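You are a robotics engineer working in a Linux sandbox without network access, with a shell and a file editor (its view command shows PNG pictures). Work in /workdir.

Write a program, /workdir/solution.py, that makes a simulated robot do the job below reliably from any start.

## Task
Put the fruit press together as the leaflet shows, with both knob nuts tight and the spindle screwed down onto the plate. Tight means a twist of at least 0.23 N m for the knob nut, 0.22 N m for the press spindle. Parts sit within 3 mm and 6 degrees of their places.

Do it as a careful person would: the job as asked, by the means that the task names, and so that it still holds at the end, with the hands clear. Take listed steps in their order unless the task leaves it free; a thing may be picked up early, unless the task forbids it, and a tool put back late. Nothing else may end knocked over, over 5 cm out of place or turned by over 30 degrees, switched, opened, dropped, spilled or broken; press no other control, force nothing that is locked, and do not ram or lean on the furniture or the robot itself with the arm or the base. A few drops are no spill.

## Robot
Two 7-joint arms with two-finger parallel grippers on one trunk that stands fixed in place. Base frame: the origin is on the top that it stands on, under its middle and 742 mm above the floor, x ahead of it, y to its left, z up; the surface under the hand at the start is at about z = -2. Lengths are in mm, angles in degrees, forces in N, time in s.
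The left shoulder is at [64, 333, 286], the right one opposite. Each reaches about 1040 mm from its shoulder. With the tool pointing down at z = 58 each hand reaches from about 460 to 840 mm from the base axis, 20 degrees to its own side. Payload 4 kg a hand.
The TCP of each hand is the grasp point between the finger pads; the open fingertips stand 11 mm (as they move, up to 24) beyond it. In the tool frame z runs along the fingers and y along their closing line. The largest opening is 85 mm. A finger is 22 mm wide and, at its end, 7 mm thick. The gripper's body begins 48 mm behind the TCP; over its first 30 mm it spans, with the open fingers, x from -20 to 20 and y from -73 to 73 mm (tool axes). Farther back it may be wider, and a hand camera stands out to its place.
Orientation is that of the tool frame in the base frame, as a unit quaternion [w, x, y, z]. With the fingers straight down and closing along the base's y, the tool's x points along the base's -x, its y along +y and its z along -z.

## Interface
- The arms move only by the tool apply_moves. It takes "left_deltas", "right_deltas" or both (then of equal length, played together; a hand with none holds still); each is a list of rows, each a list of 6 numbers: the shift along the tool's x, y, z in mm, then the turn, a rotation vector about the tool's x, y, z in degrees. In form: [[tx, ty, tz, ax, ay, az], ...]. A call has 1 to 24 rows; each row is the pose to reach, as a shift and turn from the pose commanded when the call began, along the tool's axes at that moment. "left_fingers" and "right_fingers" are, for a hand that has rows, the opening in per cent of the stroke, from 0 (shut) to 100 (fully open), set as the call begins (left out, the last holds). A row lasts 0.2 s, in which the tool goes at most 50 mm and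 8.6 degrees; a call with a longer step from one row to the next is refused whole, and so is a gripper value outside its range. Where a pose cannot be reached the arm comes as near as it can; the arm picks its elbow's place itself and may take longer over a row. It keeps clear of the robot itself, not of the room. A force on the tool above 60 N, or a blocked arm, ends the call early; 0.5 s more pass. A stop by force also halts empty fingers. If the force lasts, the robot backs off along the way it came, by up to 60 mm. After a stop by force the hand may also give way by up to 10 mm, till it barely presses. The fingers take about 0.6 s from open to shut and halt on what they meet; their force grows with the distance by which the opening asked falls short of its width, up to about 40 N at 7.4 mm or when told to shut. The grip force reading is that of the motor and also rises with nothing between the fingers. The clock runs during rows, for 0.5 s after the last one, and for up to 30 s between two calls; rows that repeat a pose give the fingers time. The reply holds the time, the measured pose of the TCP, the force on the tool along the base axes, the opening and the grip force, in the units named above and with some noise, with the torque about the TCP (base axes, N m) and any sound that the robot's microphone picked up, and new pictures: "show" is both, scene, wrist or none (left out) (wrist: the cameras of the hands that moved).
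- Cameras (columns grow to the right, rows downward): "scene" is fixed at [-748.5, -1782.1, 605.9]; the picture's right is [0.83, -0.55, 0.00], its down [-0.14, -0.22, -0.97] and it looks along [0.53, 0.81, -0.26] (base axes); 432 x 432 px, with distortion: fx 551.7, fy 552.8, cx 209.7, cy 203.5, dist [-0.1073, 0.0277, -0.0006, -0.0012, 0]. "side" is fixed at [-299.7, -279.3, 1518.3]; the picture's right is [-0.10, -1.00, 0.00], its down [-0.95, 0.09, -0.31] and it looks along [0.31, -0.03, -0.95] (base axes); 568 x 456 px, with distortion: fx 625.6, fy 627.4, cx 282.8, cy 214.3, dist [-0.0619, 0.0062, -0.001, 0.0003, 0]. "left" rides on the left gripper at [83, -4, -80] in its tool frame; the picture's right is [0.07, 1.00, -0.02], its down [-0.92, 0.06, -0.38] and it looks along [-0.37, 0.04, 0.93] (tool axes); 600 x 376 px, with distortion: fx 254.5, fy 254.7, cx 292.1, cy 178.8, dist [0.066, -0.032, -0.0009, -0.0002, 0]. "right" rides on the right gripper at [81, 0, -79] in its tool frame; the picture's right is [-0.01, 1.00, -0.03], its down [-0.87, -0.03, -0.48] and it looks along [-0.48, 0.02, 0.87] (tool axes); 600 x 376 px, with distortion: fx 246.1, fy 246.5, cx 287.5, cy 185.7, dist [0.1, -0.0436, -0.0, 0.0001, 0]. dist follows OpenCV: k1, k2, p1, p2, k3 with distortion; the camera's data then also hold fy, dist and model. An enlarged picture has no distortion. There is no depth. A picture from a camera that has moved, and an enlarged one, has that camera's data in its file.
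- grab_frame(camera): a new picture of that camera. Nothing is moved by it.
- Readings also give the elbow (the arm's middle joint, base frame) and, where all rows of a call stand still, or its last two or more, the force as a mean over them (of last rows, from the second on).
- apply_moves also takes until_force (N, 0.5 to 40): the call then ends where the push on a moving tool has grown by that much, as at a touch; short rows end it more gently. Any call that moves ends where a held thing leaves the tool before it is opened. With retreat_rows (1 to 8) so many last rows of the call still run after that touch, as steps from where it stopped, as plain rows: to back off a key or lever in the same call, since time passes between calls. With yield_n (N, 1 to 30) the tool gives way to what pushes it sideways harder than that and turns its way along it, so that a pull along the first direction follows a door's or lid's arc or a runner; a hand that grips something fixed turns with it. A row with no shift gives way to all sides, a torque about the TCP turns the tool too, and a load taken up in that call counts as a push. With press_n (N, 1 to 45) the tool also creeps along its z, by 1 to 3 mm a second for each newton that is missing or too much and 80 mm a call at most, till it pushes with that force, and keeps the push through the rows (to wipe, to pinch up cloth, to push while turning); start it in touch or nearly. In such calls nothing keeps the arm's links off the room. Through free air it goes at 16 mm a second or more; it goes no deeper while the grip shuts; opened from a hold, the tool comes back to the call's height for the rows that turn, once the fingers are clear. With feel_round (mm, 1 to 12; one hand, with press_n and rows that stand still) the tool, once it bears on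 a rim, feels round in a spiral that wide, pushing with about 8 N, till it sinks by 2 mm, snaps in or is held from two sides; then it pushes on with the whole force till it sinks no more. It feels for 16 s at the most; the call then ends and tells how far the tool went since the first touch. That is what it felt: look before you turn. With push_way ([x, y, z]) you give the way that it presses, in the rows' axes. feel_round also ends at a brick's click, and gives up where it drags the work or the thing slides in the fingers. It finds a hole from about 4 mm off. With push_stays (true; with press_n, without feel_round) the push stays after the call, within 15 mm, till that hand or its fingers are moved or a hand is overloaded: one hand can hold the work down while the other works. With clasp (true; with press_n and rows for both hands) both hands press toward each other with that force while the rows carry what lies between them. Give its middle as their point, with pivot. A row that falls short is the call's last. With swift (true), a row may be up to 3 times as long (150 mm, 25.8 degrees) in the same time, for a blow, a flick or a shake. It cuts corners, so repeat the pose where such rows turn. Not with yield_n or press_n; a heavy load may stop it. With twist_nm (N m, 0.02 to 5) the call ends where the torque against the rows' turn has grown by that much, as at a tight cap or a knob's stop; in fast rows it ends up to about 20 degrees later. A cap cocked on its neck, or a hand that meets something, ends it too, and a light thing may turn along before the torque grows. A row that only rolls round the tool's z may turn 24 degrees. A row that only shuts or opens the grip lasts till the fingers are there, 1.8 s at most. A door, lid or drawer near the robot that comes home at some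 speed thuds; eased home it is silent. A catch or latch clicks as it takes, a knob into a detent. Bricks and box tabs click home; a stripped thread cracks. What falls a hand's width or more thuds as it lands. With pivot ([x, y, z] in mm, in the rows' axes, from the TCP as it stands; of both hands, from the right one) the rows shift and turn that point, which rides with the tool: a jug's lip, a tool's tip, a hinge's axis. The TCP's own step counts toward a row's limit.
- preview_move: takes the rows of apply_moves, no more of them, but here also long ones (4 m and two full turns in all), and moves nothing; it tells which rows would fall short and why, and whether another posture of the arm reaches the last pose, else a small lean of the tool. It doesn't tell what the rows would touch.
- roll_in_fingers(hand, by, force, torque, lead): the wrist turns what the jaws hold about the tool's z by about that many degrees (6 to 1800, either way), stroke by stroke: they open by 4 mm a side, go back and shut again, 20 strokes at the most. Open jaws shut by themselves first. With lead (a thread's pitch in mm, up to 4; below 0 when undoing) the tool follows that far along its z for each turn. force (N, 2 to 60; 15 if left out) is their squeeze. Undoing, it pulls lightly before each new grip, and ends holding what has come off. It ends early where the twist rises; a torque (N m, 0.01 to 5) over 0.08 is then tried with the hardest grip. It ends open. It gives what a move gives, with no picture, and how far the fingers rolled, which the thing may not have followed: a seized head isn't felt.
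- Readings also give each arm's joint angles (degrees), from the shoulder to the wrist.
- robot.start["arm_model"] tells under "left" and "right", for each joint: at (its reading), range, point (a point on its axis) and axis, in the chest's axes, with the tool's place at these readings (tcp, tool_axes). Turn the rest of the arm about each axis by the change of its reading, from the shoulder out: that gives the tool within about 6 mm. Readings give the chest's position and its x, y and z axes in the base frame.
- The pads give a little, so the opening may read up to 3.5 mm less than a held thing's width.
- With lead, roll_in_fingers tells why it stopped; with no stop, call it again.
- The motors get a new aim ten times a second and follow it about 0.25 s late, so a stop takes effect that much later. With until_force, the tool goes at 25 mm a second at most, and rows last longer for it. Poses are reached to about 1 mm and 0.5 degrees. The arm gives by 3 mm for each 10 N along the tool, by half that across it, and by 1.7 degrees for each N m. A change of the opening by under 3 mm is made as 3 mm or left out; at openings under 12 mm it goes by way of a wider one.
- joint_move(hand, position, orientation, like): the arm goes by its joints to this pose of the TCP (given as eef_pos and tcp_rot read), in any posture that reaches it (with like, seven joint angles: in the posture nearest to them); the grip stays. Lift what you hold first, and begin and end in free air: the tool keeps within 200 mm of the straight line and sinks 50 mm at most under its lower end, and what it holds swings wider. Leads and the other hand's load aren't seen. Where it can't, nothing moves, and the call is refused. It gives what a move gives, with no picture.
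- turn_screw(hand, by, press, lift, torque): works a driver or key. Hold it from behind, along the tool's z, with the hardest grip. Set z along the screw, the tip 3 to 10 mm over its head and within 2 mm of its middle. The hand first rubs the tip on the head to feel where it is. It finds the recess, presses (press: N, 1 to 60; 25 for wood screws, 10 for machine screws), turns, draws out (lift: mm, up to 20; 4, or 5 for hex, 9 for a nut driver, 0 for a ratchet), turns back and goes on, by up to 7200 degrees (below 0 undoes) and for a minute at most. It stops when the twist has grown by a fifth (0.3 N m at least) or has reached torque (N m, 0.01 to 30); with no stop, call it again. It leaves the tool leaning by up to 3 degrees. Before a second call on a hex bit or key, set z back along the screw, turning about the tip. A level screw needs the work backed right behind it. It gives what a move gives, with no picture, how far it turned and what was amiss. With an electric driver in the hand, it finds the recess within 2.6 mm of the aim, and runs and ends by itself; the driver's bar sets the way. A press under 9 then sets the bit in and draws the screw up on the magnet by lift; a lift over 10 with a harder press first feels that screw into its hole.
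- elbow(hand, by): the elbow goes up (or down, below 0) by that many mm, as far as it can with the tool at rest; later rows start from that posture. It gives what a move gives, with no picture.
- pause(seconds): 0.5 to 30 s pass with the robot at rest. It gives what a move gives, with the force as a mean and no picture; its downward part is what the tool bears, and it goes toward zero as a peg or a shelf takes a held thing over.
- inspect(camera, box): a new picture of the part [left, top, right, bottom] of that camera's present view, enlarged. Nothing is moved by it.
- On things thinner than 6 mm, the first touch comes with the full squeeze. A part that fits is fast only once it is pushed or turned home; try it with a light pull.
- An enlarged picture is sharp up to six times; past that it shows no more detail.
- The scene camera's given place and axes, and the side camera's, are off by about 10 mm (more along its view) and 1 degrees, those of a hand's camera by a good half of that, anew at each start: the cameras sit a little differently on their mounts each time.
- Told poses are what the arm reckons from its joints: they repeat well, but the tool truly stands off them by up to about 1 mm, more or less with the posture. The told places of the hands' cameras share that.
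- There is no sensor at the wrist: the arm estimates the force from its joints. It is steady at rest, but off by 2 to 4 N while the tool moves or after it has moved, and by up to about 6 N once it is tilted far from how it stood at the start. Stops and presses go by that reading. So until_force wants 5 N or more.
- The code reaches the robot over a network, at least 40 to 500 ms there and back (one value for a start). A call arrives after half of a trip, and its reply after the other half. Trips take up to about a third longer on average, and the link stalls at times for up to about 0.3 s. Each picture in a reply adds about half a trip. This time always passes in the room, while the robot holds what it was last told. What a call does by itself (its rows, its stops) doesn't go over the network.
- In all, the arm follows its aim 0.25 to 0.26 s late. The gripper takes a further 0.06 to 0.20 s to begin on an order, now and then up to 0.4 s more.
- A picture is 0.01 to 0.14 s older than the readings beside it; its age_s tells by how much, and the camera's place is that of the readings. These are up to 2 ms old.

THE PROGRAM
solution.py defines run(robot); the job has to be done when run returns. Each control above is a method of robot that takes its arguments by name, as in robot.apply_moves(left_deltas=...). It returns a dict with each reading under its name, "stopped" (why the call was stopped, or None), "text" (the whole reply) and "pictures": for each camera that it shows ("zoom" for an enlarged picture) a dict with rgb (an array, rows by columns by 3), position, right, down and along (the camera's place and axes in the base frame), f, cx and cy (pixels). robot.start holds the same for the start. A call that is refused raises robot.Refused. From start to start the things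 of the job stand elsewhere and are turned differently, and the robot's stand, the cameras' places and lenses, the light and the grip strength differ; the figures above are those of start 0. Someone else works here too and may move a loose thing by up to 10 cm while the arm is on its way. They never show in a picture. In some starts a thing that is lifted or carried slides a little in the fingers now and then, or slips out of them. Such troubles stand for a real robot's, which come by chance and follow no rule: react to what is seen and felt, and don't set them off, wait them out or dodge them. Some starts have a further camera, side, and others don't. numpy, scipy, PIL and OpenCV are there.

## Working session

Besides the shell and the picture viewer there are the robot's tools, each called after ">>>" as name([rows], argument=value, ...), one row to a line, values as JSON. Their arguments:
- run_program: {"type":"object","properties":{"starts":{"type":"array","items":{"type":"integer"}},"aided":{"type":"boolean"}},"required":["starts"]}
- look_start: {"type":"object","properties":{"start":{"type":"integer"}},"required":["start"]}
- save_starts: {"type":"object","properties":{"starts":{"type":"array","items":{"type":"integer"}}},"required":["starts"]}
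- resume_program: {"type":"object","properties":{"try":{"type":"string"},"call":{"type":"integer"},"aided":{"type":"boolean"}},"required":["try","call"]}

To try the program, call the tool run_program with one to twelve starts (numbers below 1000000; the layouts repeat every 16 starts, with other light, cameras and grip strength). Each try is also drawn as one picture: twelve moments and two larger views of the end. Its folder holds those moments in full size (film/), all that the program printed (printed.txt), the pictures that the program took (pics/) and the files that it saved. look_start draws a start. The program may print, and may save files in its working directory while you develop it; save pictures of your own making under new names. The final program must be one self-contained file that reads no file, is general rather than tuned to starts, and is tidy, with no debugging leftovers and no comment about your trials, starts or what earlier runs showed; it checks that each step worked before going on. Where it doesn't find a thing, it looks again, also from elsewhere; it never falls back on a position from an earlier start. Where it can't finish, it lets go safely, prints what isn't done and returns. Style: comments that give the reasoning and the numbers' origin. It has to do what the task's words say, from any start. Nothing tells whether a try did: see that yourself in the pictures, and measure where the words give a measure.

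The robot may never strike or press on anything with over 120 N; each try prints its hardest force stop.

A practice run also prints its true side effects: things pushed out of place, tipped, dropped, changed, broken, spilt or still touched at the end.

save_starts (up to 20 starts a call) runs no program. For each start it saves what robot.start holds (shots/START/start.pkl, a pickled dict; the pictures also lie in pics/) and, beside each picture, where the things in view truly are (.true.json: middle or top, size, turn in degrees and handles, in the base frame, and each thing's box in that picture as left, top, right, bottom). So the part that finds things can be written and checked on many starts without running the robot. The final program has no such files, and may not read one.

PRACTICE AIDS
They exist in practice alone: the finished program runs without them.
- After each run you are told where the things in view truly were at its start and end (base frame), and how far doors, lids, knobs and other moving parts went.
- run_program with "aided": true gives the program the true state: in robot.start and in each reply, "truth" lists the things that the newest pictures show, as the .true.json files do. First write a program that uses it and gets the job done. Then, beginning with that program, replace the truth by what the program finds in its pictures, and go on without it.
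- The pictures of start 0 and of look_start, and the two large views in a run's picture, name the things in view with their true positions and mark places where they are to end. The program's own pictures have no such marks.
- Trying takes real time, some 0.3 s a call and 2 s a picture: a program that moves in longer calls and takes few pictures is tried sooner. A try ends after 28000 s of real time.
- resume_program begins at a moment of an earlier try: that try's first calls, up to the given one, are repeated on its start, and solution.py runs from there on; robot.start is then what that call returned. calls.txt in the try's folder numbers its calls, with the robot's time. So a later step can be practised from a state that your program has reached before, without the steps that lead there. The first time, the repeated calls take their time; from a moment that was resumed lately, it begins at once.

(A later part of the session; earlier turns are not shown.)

```bash
cd /workdir && ls && wc src/*.py && cat mk.sh && cat src/90_job.py
```

```text
__pycache__
dev
e.py
ed.py
mk.sh
mont.py
pics
runs
shots
solution.py
src
src_bak1
start0
truth.py
v
   92   260  2416 src/10_geometry.py
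   89   560  4620 src/20_view.py
  138  1030  7285 src/30_edges.py
   71   457  4035 src/40_search.py
   53   463  2711 src/50_hand.py
  321  2461 16079 src/60_things.py
  221  1392 11604 src/70_arm.py
  302  2133 17538 src/80_bench.py
  569  3681 32387 src/90_job.py
 1856 12437 98675 total
#!/bin/bash
# mk.sh [experiment.py] : dev build ; mk.sh final : clean build
cd /workdir
if [ "$1" = final ]; then cat src/*.py > solution.py; else cat src/*.py dev/tail.py $1 > solution.py; fi
python3 -m py_compile solution.py
# ------------------------------------------------------------------------------ fitting

# A Place tells which arms may set a thing at a pose. On its way down the thing meets its
# counterpart `gate` above that pose. A loose counterpart, the `guide`, is looked at again at the
# last moment. The fingers let go `short` above the pose, after a clockwise turn by `stroke`.
# Where nothing leads a thing to the middle of its place, the place is `roomy`.
Place = namedtuple("Place", "arms pose gate guide short stroke roomy", defaults=(0, None, 0, 0, False))
Plan = namedtuple("Plan", "cost arm grip goal")


class Fitter(Bench):
    """Takes things, sets them in and screws them tight."""

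    HOVER = 70  # from this far above a grip the camera sees the thing between the fingers
    TOUCH = 12  # N; three times the error of the force reading
    TIGHT = 0.3  # N m; what is asked, and 0.07 for the drift of the reading's zero

    def __init__(self, robot):
        super().__init__(robot)
        self.tried = Counter()

    @staticmethod
    def approach(thing, arm, grip):
        """Grips from much the same side count as one when it comes to trying another."""
        return thing, arm, round((thing.pose @ grip.pose).yaw / 60) % 6

    def plans(self, thing, place, ghosts=()):
        """All ways to take a thing and set it at a place, best first."""
        turns = range(0, 360, 360 // thing.symmetry if thing.symmetry and not place.stroke else 20)
        plans = []
        for arm in place.arms:
            obstacles, known = self.obstacles(arm, thing), {}

            def setting(pose, opening):
                key = tuple(np.round(np.r_[pose.p, 100 * pose.R[:, 0]]))
                if key not in known:
                    known[key] = self.effort(arm, pose, opening, max(place.gate + 25, self.HOVER), [*obstacles, *ghosts])
                return known[key]
            for grip in thing.grips():
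                start = thing.pose @ grip.pose
                taking = (self.effort(arm, start, grip.opening, max(thing.rise + 30, self.HOVER), obstacles) + grip.cost
                          + 4 * self.tried[self.approach(thing, arm, grip)] + 7 * self.arms.index(arm))
                for goal in map(place.pose.spun, turns if taking < np.inf else ()):
                    cost = taking + max(setting(goal.raised(place.short).spun(-angle) @ grip.pose, grip.opening)
                                        for angle in range(0, place.stroke + 1, 20))
                    if cost < np.inf:
                        spin = abs(arm.joints(goal.raised(place.short) @ grip.pose)[6] - arm.joints(start)[6])
                        plans.append(Plan(cost + spin / 200, arm, grip, goal))
        return sorted(plans, key=lambda plan: plan.cost)

    def choose(self, thing, place):
        """The best plan with a clear way to the thing and on to its place, or None."""
        checked = Counter()
        for plan in self.plans(thing, place):
            side = self.approach(thing, plan.arm, plan.grip)
            checked[side] += 1
            if checked[side] > 2:
                continue
            double, start = copy(plan.arm), thing.pose @ plan.grip.pose
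            double.imagine(double.station(0), plan.grip.opening)
            if self.route(double, start.raised(self.HOVER), plan.grip.opening):
                double.imagine(start.raised(thing.rise + 30), plan.grip.width, thing, plan.grip.pose.inverse())
                if self.route(double, plan.goal.raised(place.gate + 25) @ plan.grip.pose, plan.grip.width):
                    return plan
            self.tried[side] += 1
        return None

    def take(self, thing, plan):
        arm, grip = plan.arm, plan.grip
        self.tried[self.approach(thing, arm, grip)] += 1
        self.travel(arm, (thing.pose @ grip.pose).raised(self.HOVER), grip.opening)
        for reach, height in ((8, 38), (3, 0)):
            if not self.confirm(arm, thing, reach):
                self.refind(arm, thing)
                raise Trouble(f"the {thing.name} had to be looked for")
            arm.go((thing.pose @ grip.pose).raised(height), 5, until_force=self.TOUCH)
        arm.trim(thing.pose @ grip.pose, 0.8)
        arm.shut(thing, grip)
        arm.load, arm.grip, arm.hold, thing.stood = thing, grip, arm.pose.inverse() @ thing.pose, thing.pose
        arm.go(arm.aim.raised(thing.rise + 30), 10)
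        self.confirm_hold(arm)

    def put(self, arm, place):
        """Sets the load in and lets go. If it catches on a rim, it is lifted and tried again,
        first as it is then seen, next a little to each side, and most of all along the line of sight."""
        thing, guide = arm.load, place.guide or Thing(Pose())
        seat = guide.pose.inverse() @ place.pose

        def above(height):
            return (guide.pose @ seat).raised(height) @ arm.hold.inverse()
        self.travel(arm, above(place.gate + 25))
        self.confirm_hold(arm)
        for along, across in ((0, 0), (0, 0), (1.3, 0), (-1.3, 0), (0, 1), (0, -1), (2.6, 0), (-2.6, 0)):
            arm.go(above(place.gate + 4), 6)
            if place.guide:
                self.confirm(arm, guide)
            self.confirm_hold(arm)
            arm.trim(above(place.gate + 4).shifted(thing.play * turn(z=arm.aim.yaw) @ (along, across, 0)))
            if (self.catch if place.stroke else self.sink)(arm, place._replace(pose=guide.pose @ seat)):
                self.release(arm, arm.grip.opening)
                thing.pose = upright((*(guide.pose @ seat).p[:2], thing.pose.p[2] if place.stroke else
                                      (guide.pose @ seat).p[2]), thing.pose.yaw)
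                return
        raise Trouble(f"the {thing.name} doesn't go in")

    def sink(self, arm, place):
        """Lowers the load till it bears on something; True if that is as deep as it should be."""
        def height():
            return arm.load.pose.p[2] - place.pose.p[2] - place.short
        arm.follow(arm.way(arm.aim.raised(-height() - 5), 3), until_force=self.TOUCH)
        if height() < arm.load.slack:
            self.confirm_hold(arm)  # it might have stayed on the rim while the fingers slid on
        if height() >= arm.load.slack:
            return False
        if place.roomy:  # the arm gives sideways as it bears down
            arm.trim(place.pose.raised(height() + 1) @ arm.hold.inverse())
        return True

    def catch(self, arm, place):
        """Drops a thread into its lead-in and turns it under a light push; True if it then
        holds against a pull."""
        thing, start = arm.load, arm.aim
        push = dict(press_n=8, push_way=(-arm.aim.R[2]).tolist())
        arm.follow([arm.aim] * int(5 + 3 * place.gate), **push)
        axis, step = Pose(place.pose.p), 20 if start.lean > 179.9 else 8
        turns = [axis.spun(-angle) @ axis.inverse() for angle in np.linspace(0, place.stroke, 2 + place.stroke // step)]
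        arm.follow([about @ arm.aim for about in turns[1:]], **push)
        # The push has left the robot's aim about 3 mm too deep, so 8 mm up pull with some 15 N.
        depth = arm.pose.p[2]
        arm.follow([arm.aim.raised(z) for z in (2, 4, 6, 8, 8, 8)])
        if arm.pose.p[2] < depth + 2:
            return True
        arm.go(turns[-1] @ start, 4)
        arm.follow([about @ start for about in turns[::-1]])
        return False

    def release(self, arm, opening):
        arm.load = None
        arm.set_fingers(opening)
        arm.go(arm.aim.raised(self.HOVER), 12)

    def stopovers(self, thing):
        """Places to set a thing down meanwhile. A stave stands only in the rack. The table is
        known to be bare only between the parts of the kit and right beside the thing."""
        if isinstance(thing, (Stave, Spindle)):
            seats = [other.stood for other in self.things if type(other) is type(thing)
                     and self.vacant(other.stood.p, *(t for t in self.things if type(t) is not type(thing)))]
            return [Place(self.arms, seat.spun(angle), thing.rise - 10) for seat in [thing.pose] + seats for angle in (0, 180)]
        grid = self.chart.points(self.table)[::8, ::8].reshape(-1, 3)
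        grid = grid[(Delaunay(np.array(self.spread)[:, :2]).find_simplex(grid[:, :2]) >= 0)
                    | (np.linalg.norm(grid - thing.pose.p, axis=1) < 60)]
        options = []
        for yaw in range(0, 360 // thing.symmetry, 30) if thing.symmetry else [0]:
            cover = grid[:, None] + upright((0, 0, 0), yaw)(np.vstack([thing.rims() * (k, k, 0) for k in (0, 0.5, 1)])[::2])
            room = np.min([other.distance(cover).min(1) for other in self.obstacles(self.arms[0], thing)], axis=0)
            worth = np.minimum(room, 40) - np.abs(np.linalg.norm(grid - self.arms[0].foot, axis=1) - 420) / 10
            options += [(worth[i], upright(grid[i], yaw)) for i in np.flatnonzero(room > 8)]
        return [Place(self.arms, pose) for _, pose in sorted(options, key=lambda option: -option[0])]

    def carry(self, thing, place):
        """Brings a thing to a place, by way of a stopover if no grip suits both ends."""
        plan = self.choose(thing, place)
        for stopover in () if plan else self.stopovers(thing):
            if self.choose(type(thing)(stopover.pose, self.scale), place) and self.choose(thing, stopover):
                self.carry(thing, stopover)
                plan = self.choose(thing, place)
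                break
        if not plan:
            raise Trouble(f"no grip on the {thing.name} suits its place")
        self.take(thing, plan)
        self.put(plan.arm, place._replace(pose=plan.goal))
        return plan.arm

    def arrived(self, thing, pose):
        """Whether a thing is at a pose already. A lost one is looked for there, then all round."""
        arm, last = self.arms[0], thing.pose
        if thing.lost and apart(last.p, pose.p) < 15:
            thing.pose = upright(pose.p, last.yaw)
            self.travel(arm, self.lookouts(arm, pose.p + thing.height * UP, 260)[0], STROKE)
            thing.lost = not self.confirm(arm, thing, 4)
        if thing.lost:
            thing.pose = upright((*last.p[:2], thing.stood.p[2]), last.yaw)
            self.refind(arm, thing)
            thing.lost = False
        return apart(thing.pose.p, pose.p) < 15

    def install(self, thing, place):
        """Brings a thing to its place, unless it is already there, and sees that it sits there."""
        if not self.arrived(thing, place.pose) and not self.confirm(self.carry(thing, place), thing, 4):
            thing.lost = True
            raise Trouble(f"the {thing.name} isn't seen in its place")

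    def tighten(self, thing, seat):
        """Screws a caught thread down to the height `seat` in half turns, and tight."""
        arm, pitch, idle = self.arms[0], thing.PITCH * self.scale, []
        grip = min(thing.grips(), key=lambda grip: (grip.cost, abs(grip.pose.yaw)))
        azimuth = bearing(thing.pose.p - arm.foot)
        for stroke in range(30):
            # Each stroke ends with the camera a quarter turn clockwise from the arm's plane.
            angle = 150 + wrap(thing.pose.yaw - azimuth - 60, 180) if thing.symmetry or stroke else 180
            thing.pose = upright(thing.pose.p, azimuth - 90 + angle)
            # A stop comes 0.25 s late, so the last stretch is turned slowly. Rolling makes the
            # elbow drift, and only rolling back at the same rate undoes that.
            step = 22.5 if thing.pose.p[2] - pitch * angle / 360 > seat + 1.5 else 5
            if stroke == 0 or abs(arm.angles[2]) > 135:
                self.travel(arm, (thing.pose @ grip.pose).raised(38), grip.opening)
            else:
                arm.roll(30 - (thing.pose.yaw - arm.aim.yaw + 30) % 360, step)
            pose, seen = self.measure(arm, thing, (0, 0, 1.5, 0, 0, 3 * bool(thing.symmetry)), 4)
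            if seen > self.SEEN:
                thing.pose = pose
            arm.go(thing.pose @ grip.pose, 6)
            idle = idle or [arm.torque[2]]
            arm.shut(thing, grip)
            start, tight = arm.pose.yaw, False
            if arm.roll(angle, step, pitch, twist_nm=0.4):
                tight = self.bites(arm, thing, np.median(idle))
            else:
                idle.append(arm.torque[2])  # what a free-running thread reads
            turned = (start - arm.pose.yaw + 30) % 360 - 30
            thing.pose = thing.pose.spun(-turned).raised(-pitch * turned / 360)
            if tight:
                self.release(arm, grip.opening)
                if thing.pose.p[2] > seat + 3:
                    raise Trouble(f"the {thing.name} is fast {thing.pose.p[2] - seat:.0f} mm above its seat")
                return
            arm.set_fingers(grip.opening)
            if thing.DUCK:
                arm.go(arm.aim.raised(thing.DUCK), 16)
        raise Trouble(f"the {thing.name} doesn't come tight")

    def bites(self, arm, thing, idle):
        """Turns on in small steps; True once the mean of the latest twists is above TIGHT
        by twice its standard error."""
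        twists = []
        for _ in range(25):
            arm.follow([arm.aim @ upright((0, 0, 0), thing.CREEP)] * 2)
            twists.append(arm.torque[2] - idle)
            if any(np.mean(twists[-n:]) > self.TIGHT + 2 * thing.SCATTER / np.sqrt(n) for n in range(3, len(twists) + 1)):
                print('twists', np.array(twists))
                return True
        return False

    def back_off(self):
        """Puts back what a hand still holds, and brings the hands up into free air."""
        for arm in self.arms:
            if not arm.load and not arm.parked:
                arm.set_fingers(max(arm.opening + 8, 20))
            higher = arm.aim.raised(30 if arm.load else self.HOVER)
            if arm.aim.p[2] < 350 and arm.strain(higher) < np.inf:
                arm.go(higher, 6)
            if arm.load:
                self.put(arm, Place([arm], arm.load.stood, arm.load.rise - 10))

    def let_go(self):
        """Lowers what could not be put anywhere until it rests, so that it doesn't fall."""
        for arm in self.arms:
            if arm.load:
                arm.follow(arm.way(arm.aim.raised(self.table - arm.load.pose.p[2]), 5), until_force=self.TOUCH)
                self.release(arm, arm.grip.opening)
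< truncated lines 293-351 >
...self.ring.at(*Ring.SLOTS * heading(angle)[:2], Ring.TOP - Stave.TENON, angle)
        return Place(self.arms, pose, Stave.TENON * self.scale, self.ring)

    def set_ring(self):
        place = self.on_axis(Press.FLOOR, Press.RIM - Press.FLOOR, roomy=True)
        self.install(self.ring, place._replace(arms=self.arms))  # the pan has play enough for either arm

    def sort_staves(self, first):
        """Shares the staves that are left out to the free slots so that the wrists have the
        easiest time. One that no grip suits as yet waits for its neighbours to go."""
        staves, places = self.staves[first:], [self.slot(angle) for angle in self.SLOTS[first:]]
        ghosts = [Stave(place.pose, self.scale) for place in places]
        costs = [[min([plan.cost for plan in self.plans(stave, place, ghosts[:number])], default=500 - 20 * number)
                  for stave in staves] for number, place in enumerate(places)]
        self.staves[first:] = [staves[index] for index in linear_sum_assignment(costs)[1]]

    def set_stave(self, number):
        place = self.slot(self.SLOTS[number])
        if not self.arrived(self.staves[number], place.pose):
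            self.sort_staves(number)
        self.install(self.staves[number], place)

    def handiest(self, arm, poses, opening, dislikes=0.0, touched=None):
        """The one of these poses that the arm takes most easily from where it is."""
        obstacles = self.obstacles(arm, *(touched or [self.hoop, *self.staves]))
        costs = np.array([self.effort(arm, pose, opening, 0, obstacles) for pose in poses]) + dislikes
        if min(costs) == np.inf:
            raise Trouble("the hand has no room over the press")
        return poses[np.argmin([cost if cost == np.inf else cost + abs(arm.joints(pose)[6] - arm.angles[6]) / 50
                                for cost, pose in zip(costs, poses)])]

    def overlook(self, point, distance):
        """Brings the main arm's camera straight above a point."""
        arm = self.arms[0]
        self.travel(arm, self.handiest(arm, [arm.facing(point, distance, yaw) for yaw in range(0, 360, 15)], STROKE), STROKE)

    def set_hoop(self):
        """The inner finger meets the staves' tops when the hoop has only just passed their
        bevels, so it is let go there."""
        seat = self.ring.at(z=self.SHOULDERS)
        if not self.arrived(self.hoop, seat):
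            self.carry(self.hoop, Place(self.arms, seat, (Stave.TOP - Stave.SHOULDER) * self.scale, short=25 * self.scale))
        self.true_basket(1.0)

    def true_basket(self, first_leeway):
        """The hoop is a push fit, and the loose staves let it tip. So its highest side is pressed
        down, harder if need be, and hoop and ring are brought to the middle, by turns."""
        arm, hoop, ring = self.arms[0], self.hoop, self.ring
        seat, force, wipe = self.press.at(z=Press.FLOOR + self.SHOULDERS), 24, False
        ring.filled, slots = True, [Ring.SLOTS * self.scale * heading(angle) for angle in self.SLOTS]
        for leeway in np.linspace(first_leeway, 2.0, 18):  # of the 3 mm that are allowed
            self.see_basket(arm, seat)
            height, slope = hoop.pose.p[2] - seat.p[2], -hoop.radius * hoop.pose.R[:2, 2]
            middle = upright((*ring.pose.p[:2], seat.p[2]), ring.pose.yaw)
            astray, adrift = apart(hoop.pose.p, middle.p), max(apart(middle(slot), seat(slot)) for slot in slots)
            print('hoop', hoop.pose.p - seat.p, slope, (ring.pose.p - seat.p)[:2], round(ring.pose.yaw - seat.yaw, 1))
            if height + np.linalg.norm(slope) > 2.5:
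                self.press_hoop(arm, middle, bearing(slope), force)
                force = min(force + 6, 40)
            elif height - np.linalg.norm(slope) < -3:
                self.pinch_basket(arm, middle, bearing(slope), rock=4)
            elif max(adrift, 0.72 * astray, apart(hoop.pose.p, seat.p) - 0.4) < leeway:
                top, plumb = self.leaning_stave(arm)
                print('lean', top - plumb, round(wrap(bearing(top - middle.p) - middle.yaw)))
                if apart(top, plumb) < leeway + 1.2:  # its middle is off by half of that
                    return
                self.wipe_stave(arm, top, plumb)
            elif 0.72 * astray < leeway:  # ring and hoop share what is left between them
                self.centre_basket(arm, seat.shifted((middle.p - hoop.pose.p) * (0.3, 0.3, 0)))
            else:
                wipe = not wipe and astray < 3.8 * self.scale  # beyond that, it hangs over the shoulders
                if wipe:
                    self.wipe_hoop(arm, middle)
                else:
                    self.pinch_basket(arm, middle, bearing(middle.p - hoop.pose.p))
        raise Trouble("the hoop doesn't settle on the staves' shoulders")

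    def see_basket(self, arm, seat):
        """The hoop's tilt takes views from all round, and so does what shows of the ring."""
        self.overlook(seat.p, 270)
        self.hoop.pose, stances = seat, [arm.aim.shifted(55 * heading(seat.yaw + a)) for a in (0, 120, 240)]
        guesses = [(*(aside * heading(a))[:2], z, *(tip * heading(a + 90))) for z in (-3, 8, 19)
                   for aside, tip, a in [(0, 0, 0), *product([6], (2, 12), self.SLOTS)]]
        pose, seen = self.measure(arm, self.hoop, (3, 3, 6, 5, 5, 0), 6, seat, np.array(guesses), stances)
        if seen < self.SEEN:
            raise Trouble("the hoop isn't seen round the staves")
        self.hoop.pose, self.ring.pose = pose, self.press.at(z=Press.FLOOR)
        self.ring.pose, seen = self.measure(arm, self.ring, (2, 2, 0.3, 0, 0, 2), 5, stances=stances[::-1])
        if seen < 0.75 * self.SEEN:  # much of it lies in deep shade
            raise Trouble("the ring isn't seen under the staves")

    def leaning_stave(self, arm):
        """The top of the stave that leans most, and where it would be if that stood plumb."""
        tops = []
        for stave, angle in zip(self.staves, self.SLOTS):
            stave.pose = self.slot(angle).pose
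            pose, seen = self.measure(arm, stave, (0.3, 0.3, 0.5, 1.5, 1.5, 1.5), 5)
            tops.append([p(stave.height * UP) for p in (pose if seen > self.SEEN else stave.pose, stave.pose)])
        return max(tops, key=lambda pair: apart(*pair))

    @contextmanager
    def touching(self, arm, poses, opening, dislikes=0.0):
        """Holds the fingertips just over the handiest of these poses, gives that pose, and
        afterwards lifts them straight off."""
        touch = self.handiest(arm, poses, opening, dislikes)
        self.travel(arm, touch.raised(50), opening)
        arm.go(touch.raised(10), 12)
        yield touch
        print('pressed', round(wrap(bearing(touch.p - self.ring.pose.p) - self.ring.pose.yaw)), arm.pose.p - touch.p, arm.force)
        for _ in range(2):  # the first time, the rows count from an aim that is still too deep
            arm.follow(arm.way(Pose((*arm.pose.p[:2], touch.p[2] + 50), touch.R), 10))

    def astride(self, arm, side):
        """Touching the hoop's rim, astride the stave that is nearest to a side."""
        hoop, opening, poses, dislikes = self.hoop, 34 * self.scale + 5, [], []
        for slot, half in product(self.ring.pose.yaw + np.array(self.SLOTS), (0, 180)):
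            # From 53 outward, the fingertips cover the rim and miss the corners of the next staves.
            rim = hoop.pose(hoop.pose.R.T @ heading(slot) * (53, 53, 0) * self.scale + hoop.height * UP)
            poses.append(Pose(rim + 11 * heading(slot) + fingertip(opening) * UP, hand_axes(slot + half)))
            dislikes.append(abs(wrap(slot - side)))
        return self.touching(arm, poses, opening, dislikes)

    def press_hoop(self, arm, middle, side, force):
        """The fingertips draw the hoop to the middle on the way down, or its far side would miss the shoulders."""
        with self.astride(arm, side) as touch:
            drop = touch.p[2] - fingertip(arm.opening) - self.hoop.height - middle.p[2]
            drawn = touch.shifted((middle.p - self.hoop.pose.p) * (1, 1, 0) * np.clip(drop / 10, 0, 1))
            corners = [arm.aim, touch.raised(-1), drawn.raised(-2 - max(drop, 0) / 3),
                       drawn.raised(-drop - 0.3 * force)]  # the arm gives by 0.3 mm a newton
            arm.follow([pose for a, b in zip(corners, corners[1:]) for pose in arm.way(b, 2.5, a)], until_force=force)

    @staticmethod
    def wipe(arm, touch, way, force):
        """Bears down, and then along a way. Friction holds the hand back, so the aim is moved on
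        by what is still missing."""
        arm.go(touch.raised(2), 12)
        arm.follow([arm.aim] * 6, press_n=force)
        for _ in range(5):
            miss = (touch.p + way - arm.pose.p) * (1, 1, 0)
            if np.linalg.norm(miss) < 0.5:
                break
            arm.follow([arm.aim.shifted(share * miss) for share in (0.2, 0.4, 0.6, 0.8, 0.8)], press_n=force)

    def wipe_hoop(self, arm, middle):
        """Holds down the side that stands out and wipes it inward, 1 mm further for the staves' play."""
        way = (middle.p - self.hoop.pose.p) * (1, 1, 0)
        with self.astride(arm, bearing(-way)) as touch:
            self.wipe(arm, touch, way + unit(way), 15)

    def wipe_stave(self, arm, top, plumb):
        """The hoop's friction may keep a stave aslant, so the shut fingers wipe its top into place."""
        poses = [Pose(top - slanted(fingertip(0), yaw, tilt), hand_axes(yaw, tilt))
                 for yaw, tilt in product(range(0, 360, 15), (0, -15, 15))]
        with self.touching(arm, poses, 0, [180 - pose.lean for pose in poses]) as touch:
            self.wipe(arm, touch, (plumb - top) * (1, 1, 0), 15)

    def pinch_basket(self, arm, middle, side, rock=0):
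        """Pinching a stave against the hoop stands both upright in the hand's middle.
        Rocking it outward in its slot lifts the hoop's far side over the shoulders."""
        slots = [(slot, half) for slot in self.SLOTS if slot % 180 != 90 for half in (90, -90)]  # not at the posts
        grips = [self.hoop.pinch(55.1 * heading(slot) + 6 * UP, slot + half, 0, 14.2, 26) for slot, half in slots]
        goal = self.handiest(arm, [middle @ grip.pose for grip in grips], grips[0].opening,
                             [abs(wrap(middle.yaw + slot - side)) for slot, _ in slots])
        self.travel(arm, goal.raised(self.HOVER), grips[0].opening)
        arm.go(goal, 5, until_force=self.TOUCH)
        arm.trim(goal)
        arm.set_fingers(0)
        if rock:
            tenon = self.slot(bearing(goal.p - middle.p) - middle.yaw).pose.raised(Stave.TENON * self.scale)
            arm.follow([tenon @ Pose(R=turn(y=rock * share)) @ tenon.inverse() @ arm.aim
                        for share in np.minimum(np.r_[1:8, 7:-1:-1, 0] / 4, 1)])
        print('pinched', round(wrap(bearing(goal.p - middle.p) - middle.yaw)), rock, arm.pose.p - goal.p, arm.opening, arm.force)
        self.release(arm, grips[0].opening)

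    def centre_basket(self, arm, seat):
        """The ring has more play in the pan than is allowed, so it is slid to the middle by its tab.
        Where the leaflet leaves no room for that, a stave pulls it along, further by its play."""
        ring, way = self.ring, (seat.p - self.ring.pose.p) * (1, 1, 0)
        grips = [ring.pinch((94, 0, 13), yaw, tilt, 22, 14) for yaw in (0, 180) for tilt in range(-20, 21, 5)]
        try:
            goal = self.handiest(arm, [ring.pose @ grip.pose for grip in grips], grips[0].opening,
                                 [grip.cost for grip in grips], [ring])
        except Trouble:
            self.pinch_basket(arm, seat.shifted(Stave.play * unit(way)), bearing(way))
            return
        self.travel(arm, goal.raised(self.HOVER), grips[0].opening)
        arm.go(goal, 5, until_force=self.TOUCH)
        arm.trim(goal)
        arm.shut(ring, grips[0])
        print('pinched', 'tab', arm.pose.p - goal.p, arm.opening, arm.force)
        middle = arm.pose.inverse()(ring.pose.p)
        goal = upright(ring.pose.p + way, seat.yaw) @ ring.pose.inverse() @ arm.pose
        for _ in range(6):  # joints and ring stick, so the aim is moved on by what is still missing
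            if max(apart(goal.p, arm.pose.p), apart(goal(middle), arm.pose(middle))) < 0.3:
                break
            skew = turn_vector(goal.R @ arm.pose.R.T)[2]
            arm.follow([arm.aim.shifted(0.7 * (goal.p - arm.pose.p)).spun(0.7 * skew)] * 2)
        self.release(arm, grips[0].opening)

    def set_plate(self):
        """The plate has play in the basket, so it is set again until it is under the spindle."""
        arm, place = self.arms[0], self.on_axis(Press.FLOOR + Ring.TOP, Stave.TOP - Stave.TENON, roomy=True)
        for leeway in np.linspace(1.0, 2.0, 5):
            if self.arrived(self.plate, place.pose):
                self.plate.pose = Pose((*self.plate.pose.p[:2], place.pose.p[2]))
                self.true_basket(1.6)  # it may have brushed the staves
                seen = self.pinpoint(self.plate, partial(arm.facing, place.pose.p, 300))
                print('plate', seen, self.plate.pose.p - place.pose.p)
                if seen and apart(self.plate.pose.p, place.pose.p) < leeway:
                    return
            self.carry(self.plate, place)
        raise Trouble("the plate doesn't stay in the basket's middle")

    def set_beam(self):
        self.install(self.beam, self.on_axis(Press.SHOULDER, Press.STUD - Press.SHOULDER))

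    def screw(self, thing, mouth, seat):
        """Starts a thread at its mouth, unless it is already there, and runs it down to a seat."""
        lead_in = thing.LEAD_IN * self.scale
        if not self.arrived(thing, mouth.raised(-lead_in)):
            self.carry(thing, Place(self.arms[:1], mouth.raised(-lead_in), lead_in, stroke=180))
        self.tighten(thing, seat.p[2])

    def set_nut(self, number):
        self.screw(self.nuts[number], self.studs[number].pose, self.press.at(z=Press.SHOULDER + Beam.TOP))

    def set_spindle(self):
        self.screw(self.spindle, self.press.at(z=Press.SHOULDER + Beam.BUSH),
                   self.press.at(z=Press.FLOOR + Ring.TOP + Plate.TOP))

    def work(self, name, step, tries=6):
        """Tries a step until it has worked; False if it never does."""
        for number in range(tries):
            try:
                if number:
                    self.back_off()
                step()
                return True
            except (Trouble, self.robot.Refused) as trouble:
                print(f"Trouble with {name}: {trouble}")
        return False


def run(robot):
    job = Job(robot)
    steps = job.steps()
    while steps and job.work(*steps[0]):
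        del steps[0]
    if not job.work("clearing the hands", job.back_off, 1):
        job.work("letting go", job.let_go, 1)
    print("Not done: " + ", ".join(name for name, _ in steps) if steps else "The press is put together and tight.")
```

```bash
cd /workdir && sed -n 275,345p src/90_job.py
```

```text
                *[(f"stave {number + 1}", partial(self.set_stave, number)) for number in range(8)],
                ("the hoop", self.set_hoop), ("the plate", self.set_plate), ("the beam", self.set_beam),
                *[(f"knob nut {number + 1}", partial(self.set_nut, number)) for number in range(2)],
                ("the spindle", self.set_spindle)]

    def lay_out(self):
        self.survey()
        self.find_leaflet()
        self.gauge_posts()
        self.ring, self.beam, self.plate, self.hoop, rack, block = map(self.find, (Ring, Beam, Plate, Hoop, Rack, Block))
        self.staves = [Stave(rack.at(*seat), self.scale) for seat in Rack.SEATS]
        self.things += self.staves
        self.nuts = [self.find(Nut), self.find(Nut)]
        self.spindle = self.find(Spindle, lambda points: block.distance(points) < -32 * self.scale, 6)
        self.spread = [thing.pose.p for thing in self.things if not isinstance(thing, (Pole, Leaflet))]

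    def gauge_posts(self):
        """The two studs fix the press's place, the table's height and the kit's scale far better
        than the views from afar do."""
        arm = self.arms[0]
        for pose in self.lookouts(arm, self.press.pose.p, 400):
            self.travel(arm, pose, STROKE)
            if self.confirm(arm, self.press, 8):
                break
        else:
            raise Trouble("the press base isn't where it seemed to be")
        self.studs = [Stud(self.press.at(0, y, Press.STUD), self.scale) for y in Press.POSTS]
        for stud in self.studs:
            if not self.pinpoint(stud, lambda yaw: Pose(stud.pose.p + 35 * UP, hand_axes(yaw))):
                raise Trouble("a post's stud isn't seen")
        first, second = (stud.pose.p for stud in self.studs)
        scale = apart(first, second) / np.ptp(Press.POSTS)
        print('studs', first, second, scale, self.table, self.scale)
        if abs(scale - self.scale) > 0.02 or abs(first[2] - second[2]) > 1.2:
            raise Trouble("the studs, as they are seen, wouldn't suit the beam")
        self.scale = self.press.scale = scale
        self.press.pose = upright((first + second) / 2 - Press.STUD * scale * UP, bearing(second - first) - 90)
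        self.table = self.press.pose.p[2]

    def on_axis(self, z, gate, **more):
        """A place on the press's axis. Only the main arm has measured where that is."""
        return Place(self.arms[:1], self.press.at(z=z), gate * self.scale, **more)

    def slot(self, angle):
        pose = self.ring.at(*Ring.SLOTS * heading(angle)[:2], Ring.TOP - Stave.TENON, angle)
        return Place(self.arms, pose, Stave.TENON * self.scale, self.ring)

    def set_ring(self):
        place = self.on_axis(Press.FLOOR, Press.RIM - Press.FLOOR, roomy=True)
        self.install(self.ring, place._replace(arms=self.arms))  # the pan has play enough for either arm

    def sort_staves(self, first):
        """Shares the staves that are left out to the free slots so that the wrists have the
        easiest time. One that no grip suits as yet waits for its neighbours to go."""
        staves, places = self.staves[first:], [self.slot(angle) for angle in self.SLOTS[first:]]
        ghosts = [Stave(place.pose, self.scale) for place in places]
        costs = [[min([plan.cost for plan in self.plans(stave, place, ghosts[:number])], default=500 - 20 * number)
                  for stave in staves] for number, place in enumerate(places)]
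        self.staves[first:] = [staves[index] for index in linear_sum_assignment(costs)[1]]

    def set_stave(self, number):
        place = self.slot(self.SLOTS[number])
        if not self.arrived(self.staves[number], place.pose):
            self.sort_staves(number)
        self.install(self.staves[number], place)

    def handiest(self, arm, poses, opening, dislikes=0.0, touched=None):
        """The one of these poses that the arm takes most easily from where it is."""
        obstacles = self.obstacles(arm, *(touched or [self.hoop, *self.staves]))
        costs = np.array([self.effort(arm, pose, opening, 0, obstacles) for pose in poses]) + dislikes
        if min(costs) == np.inf:
```

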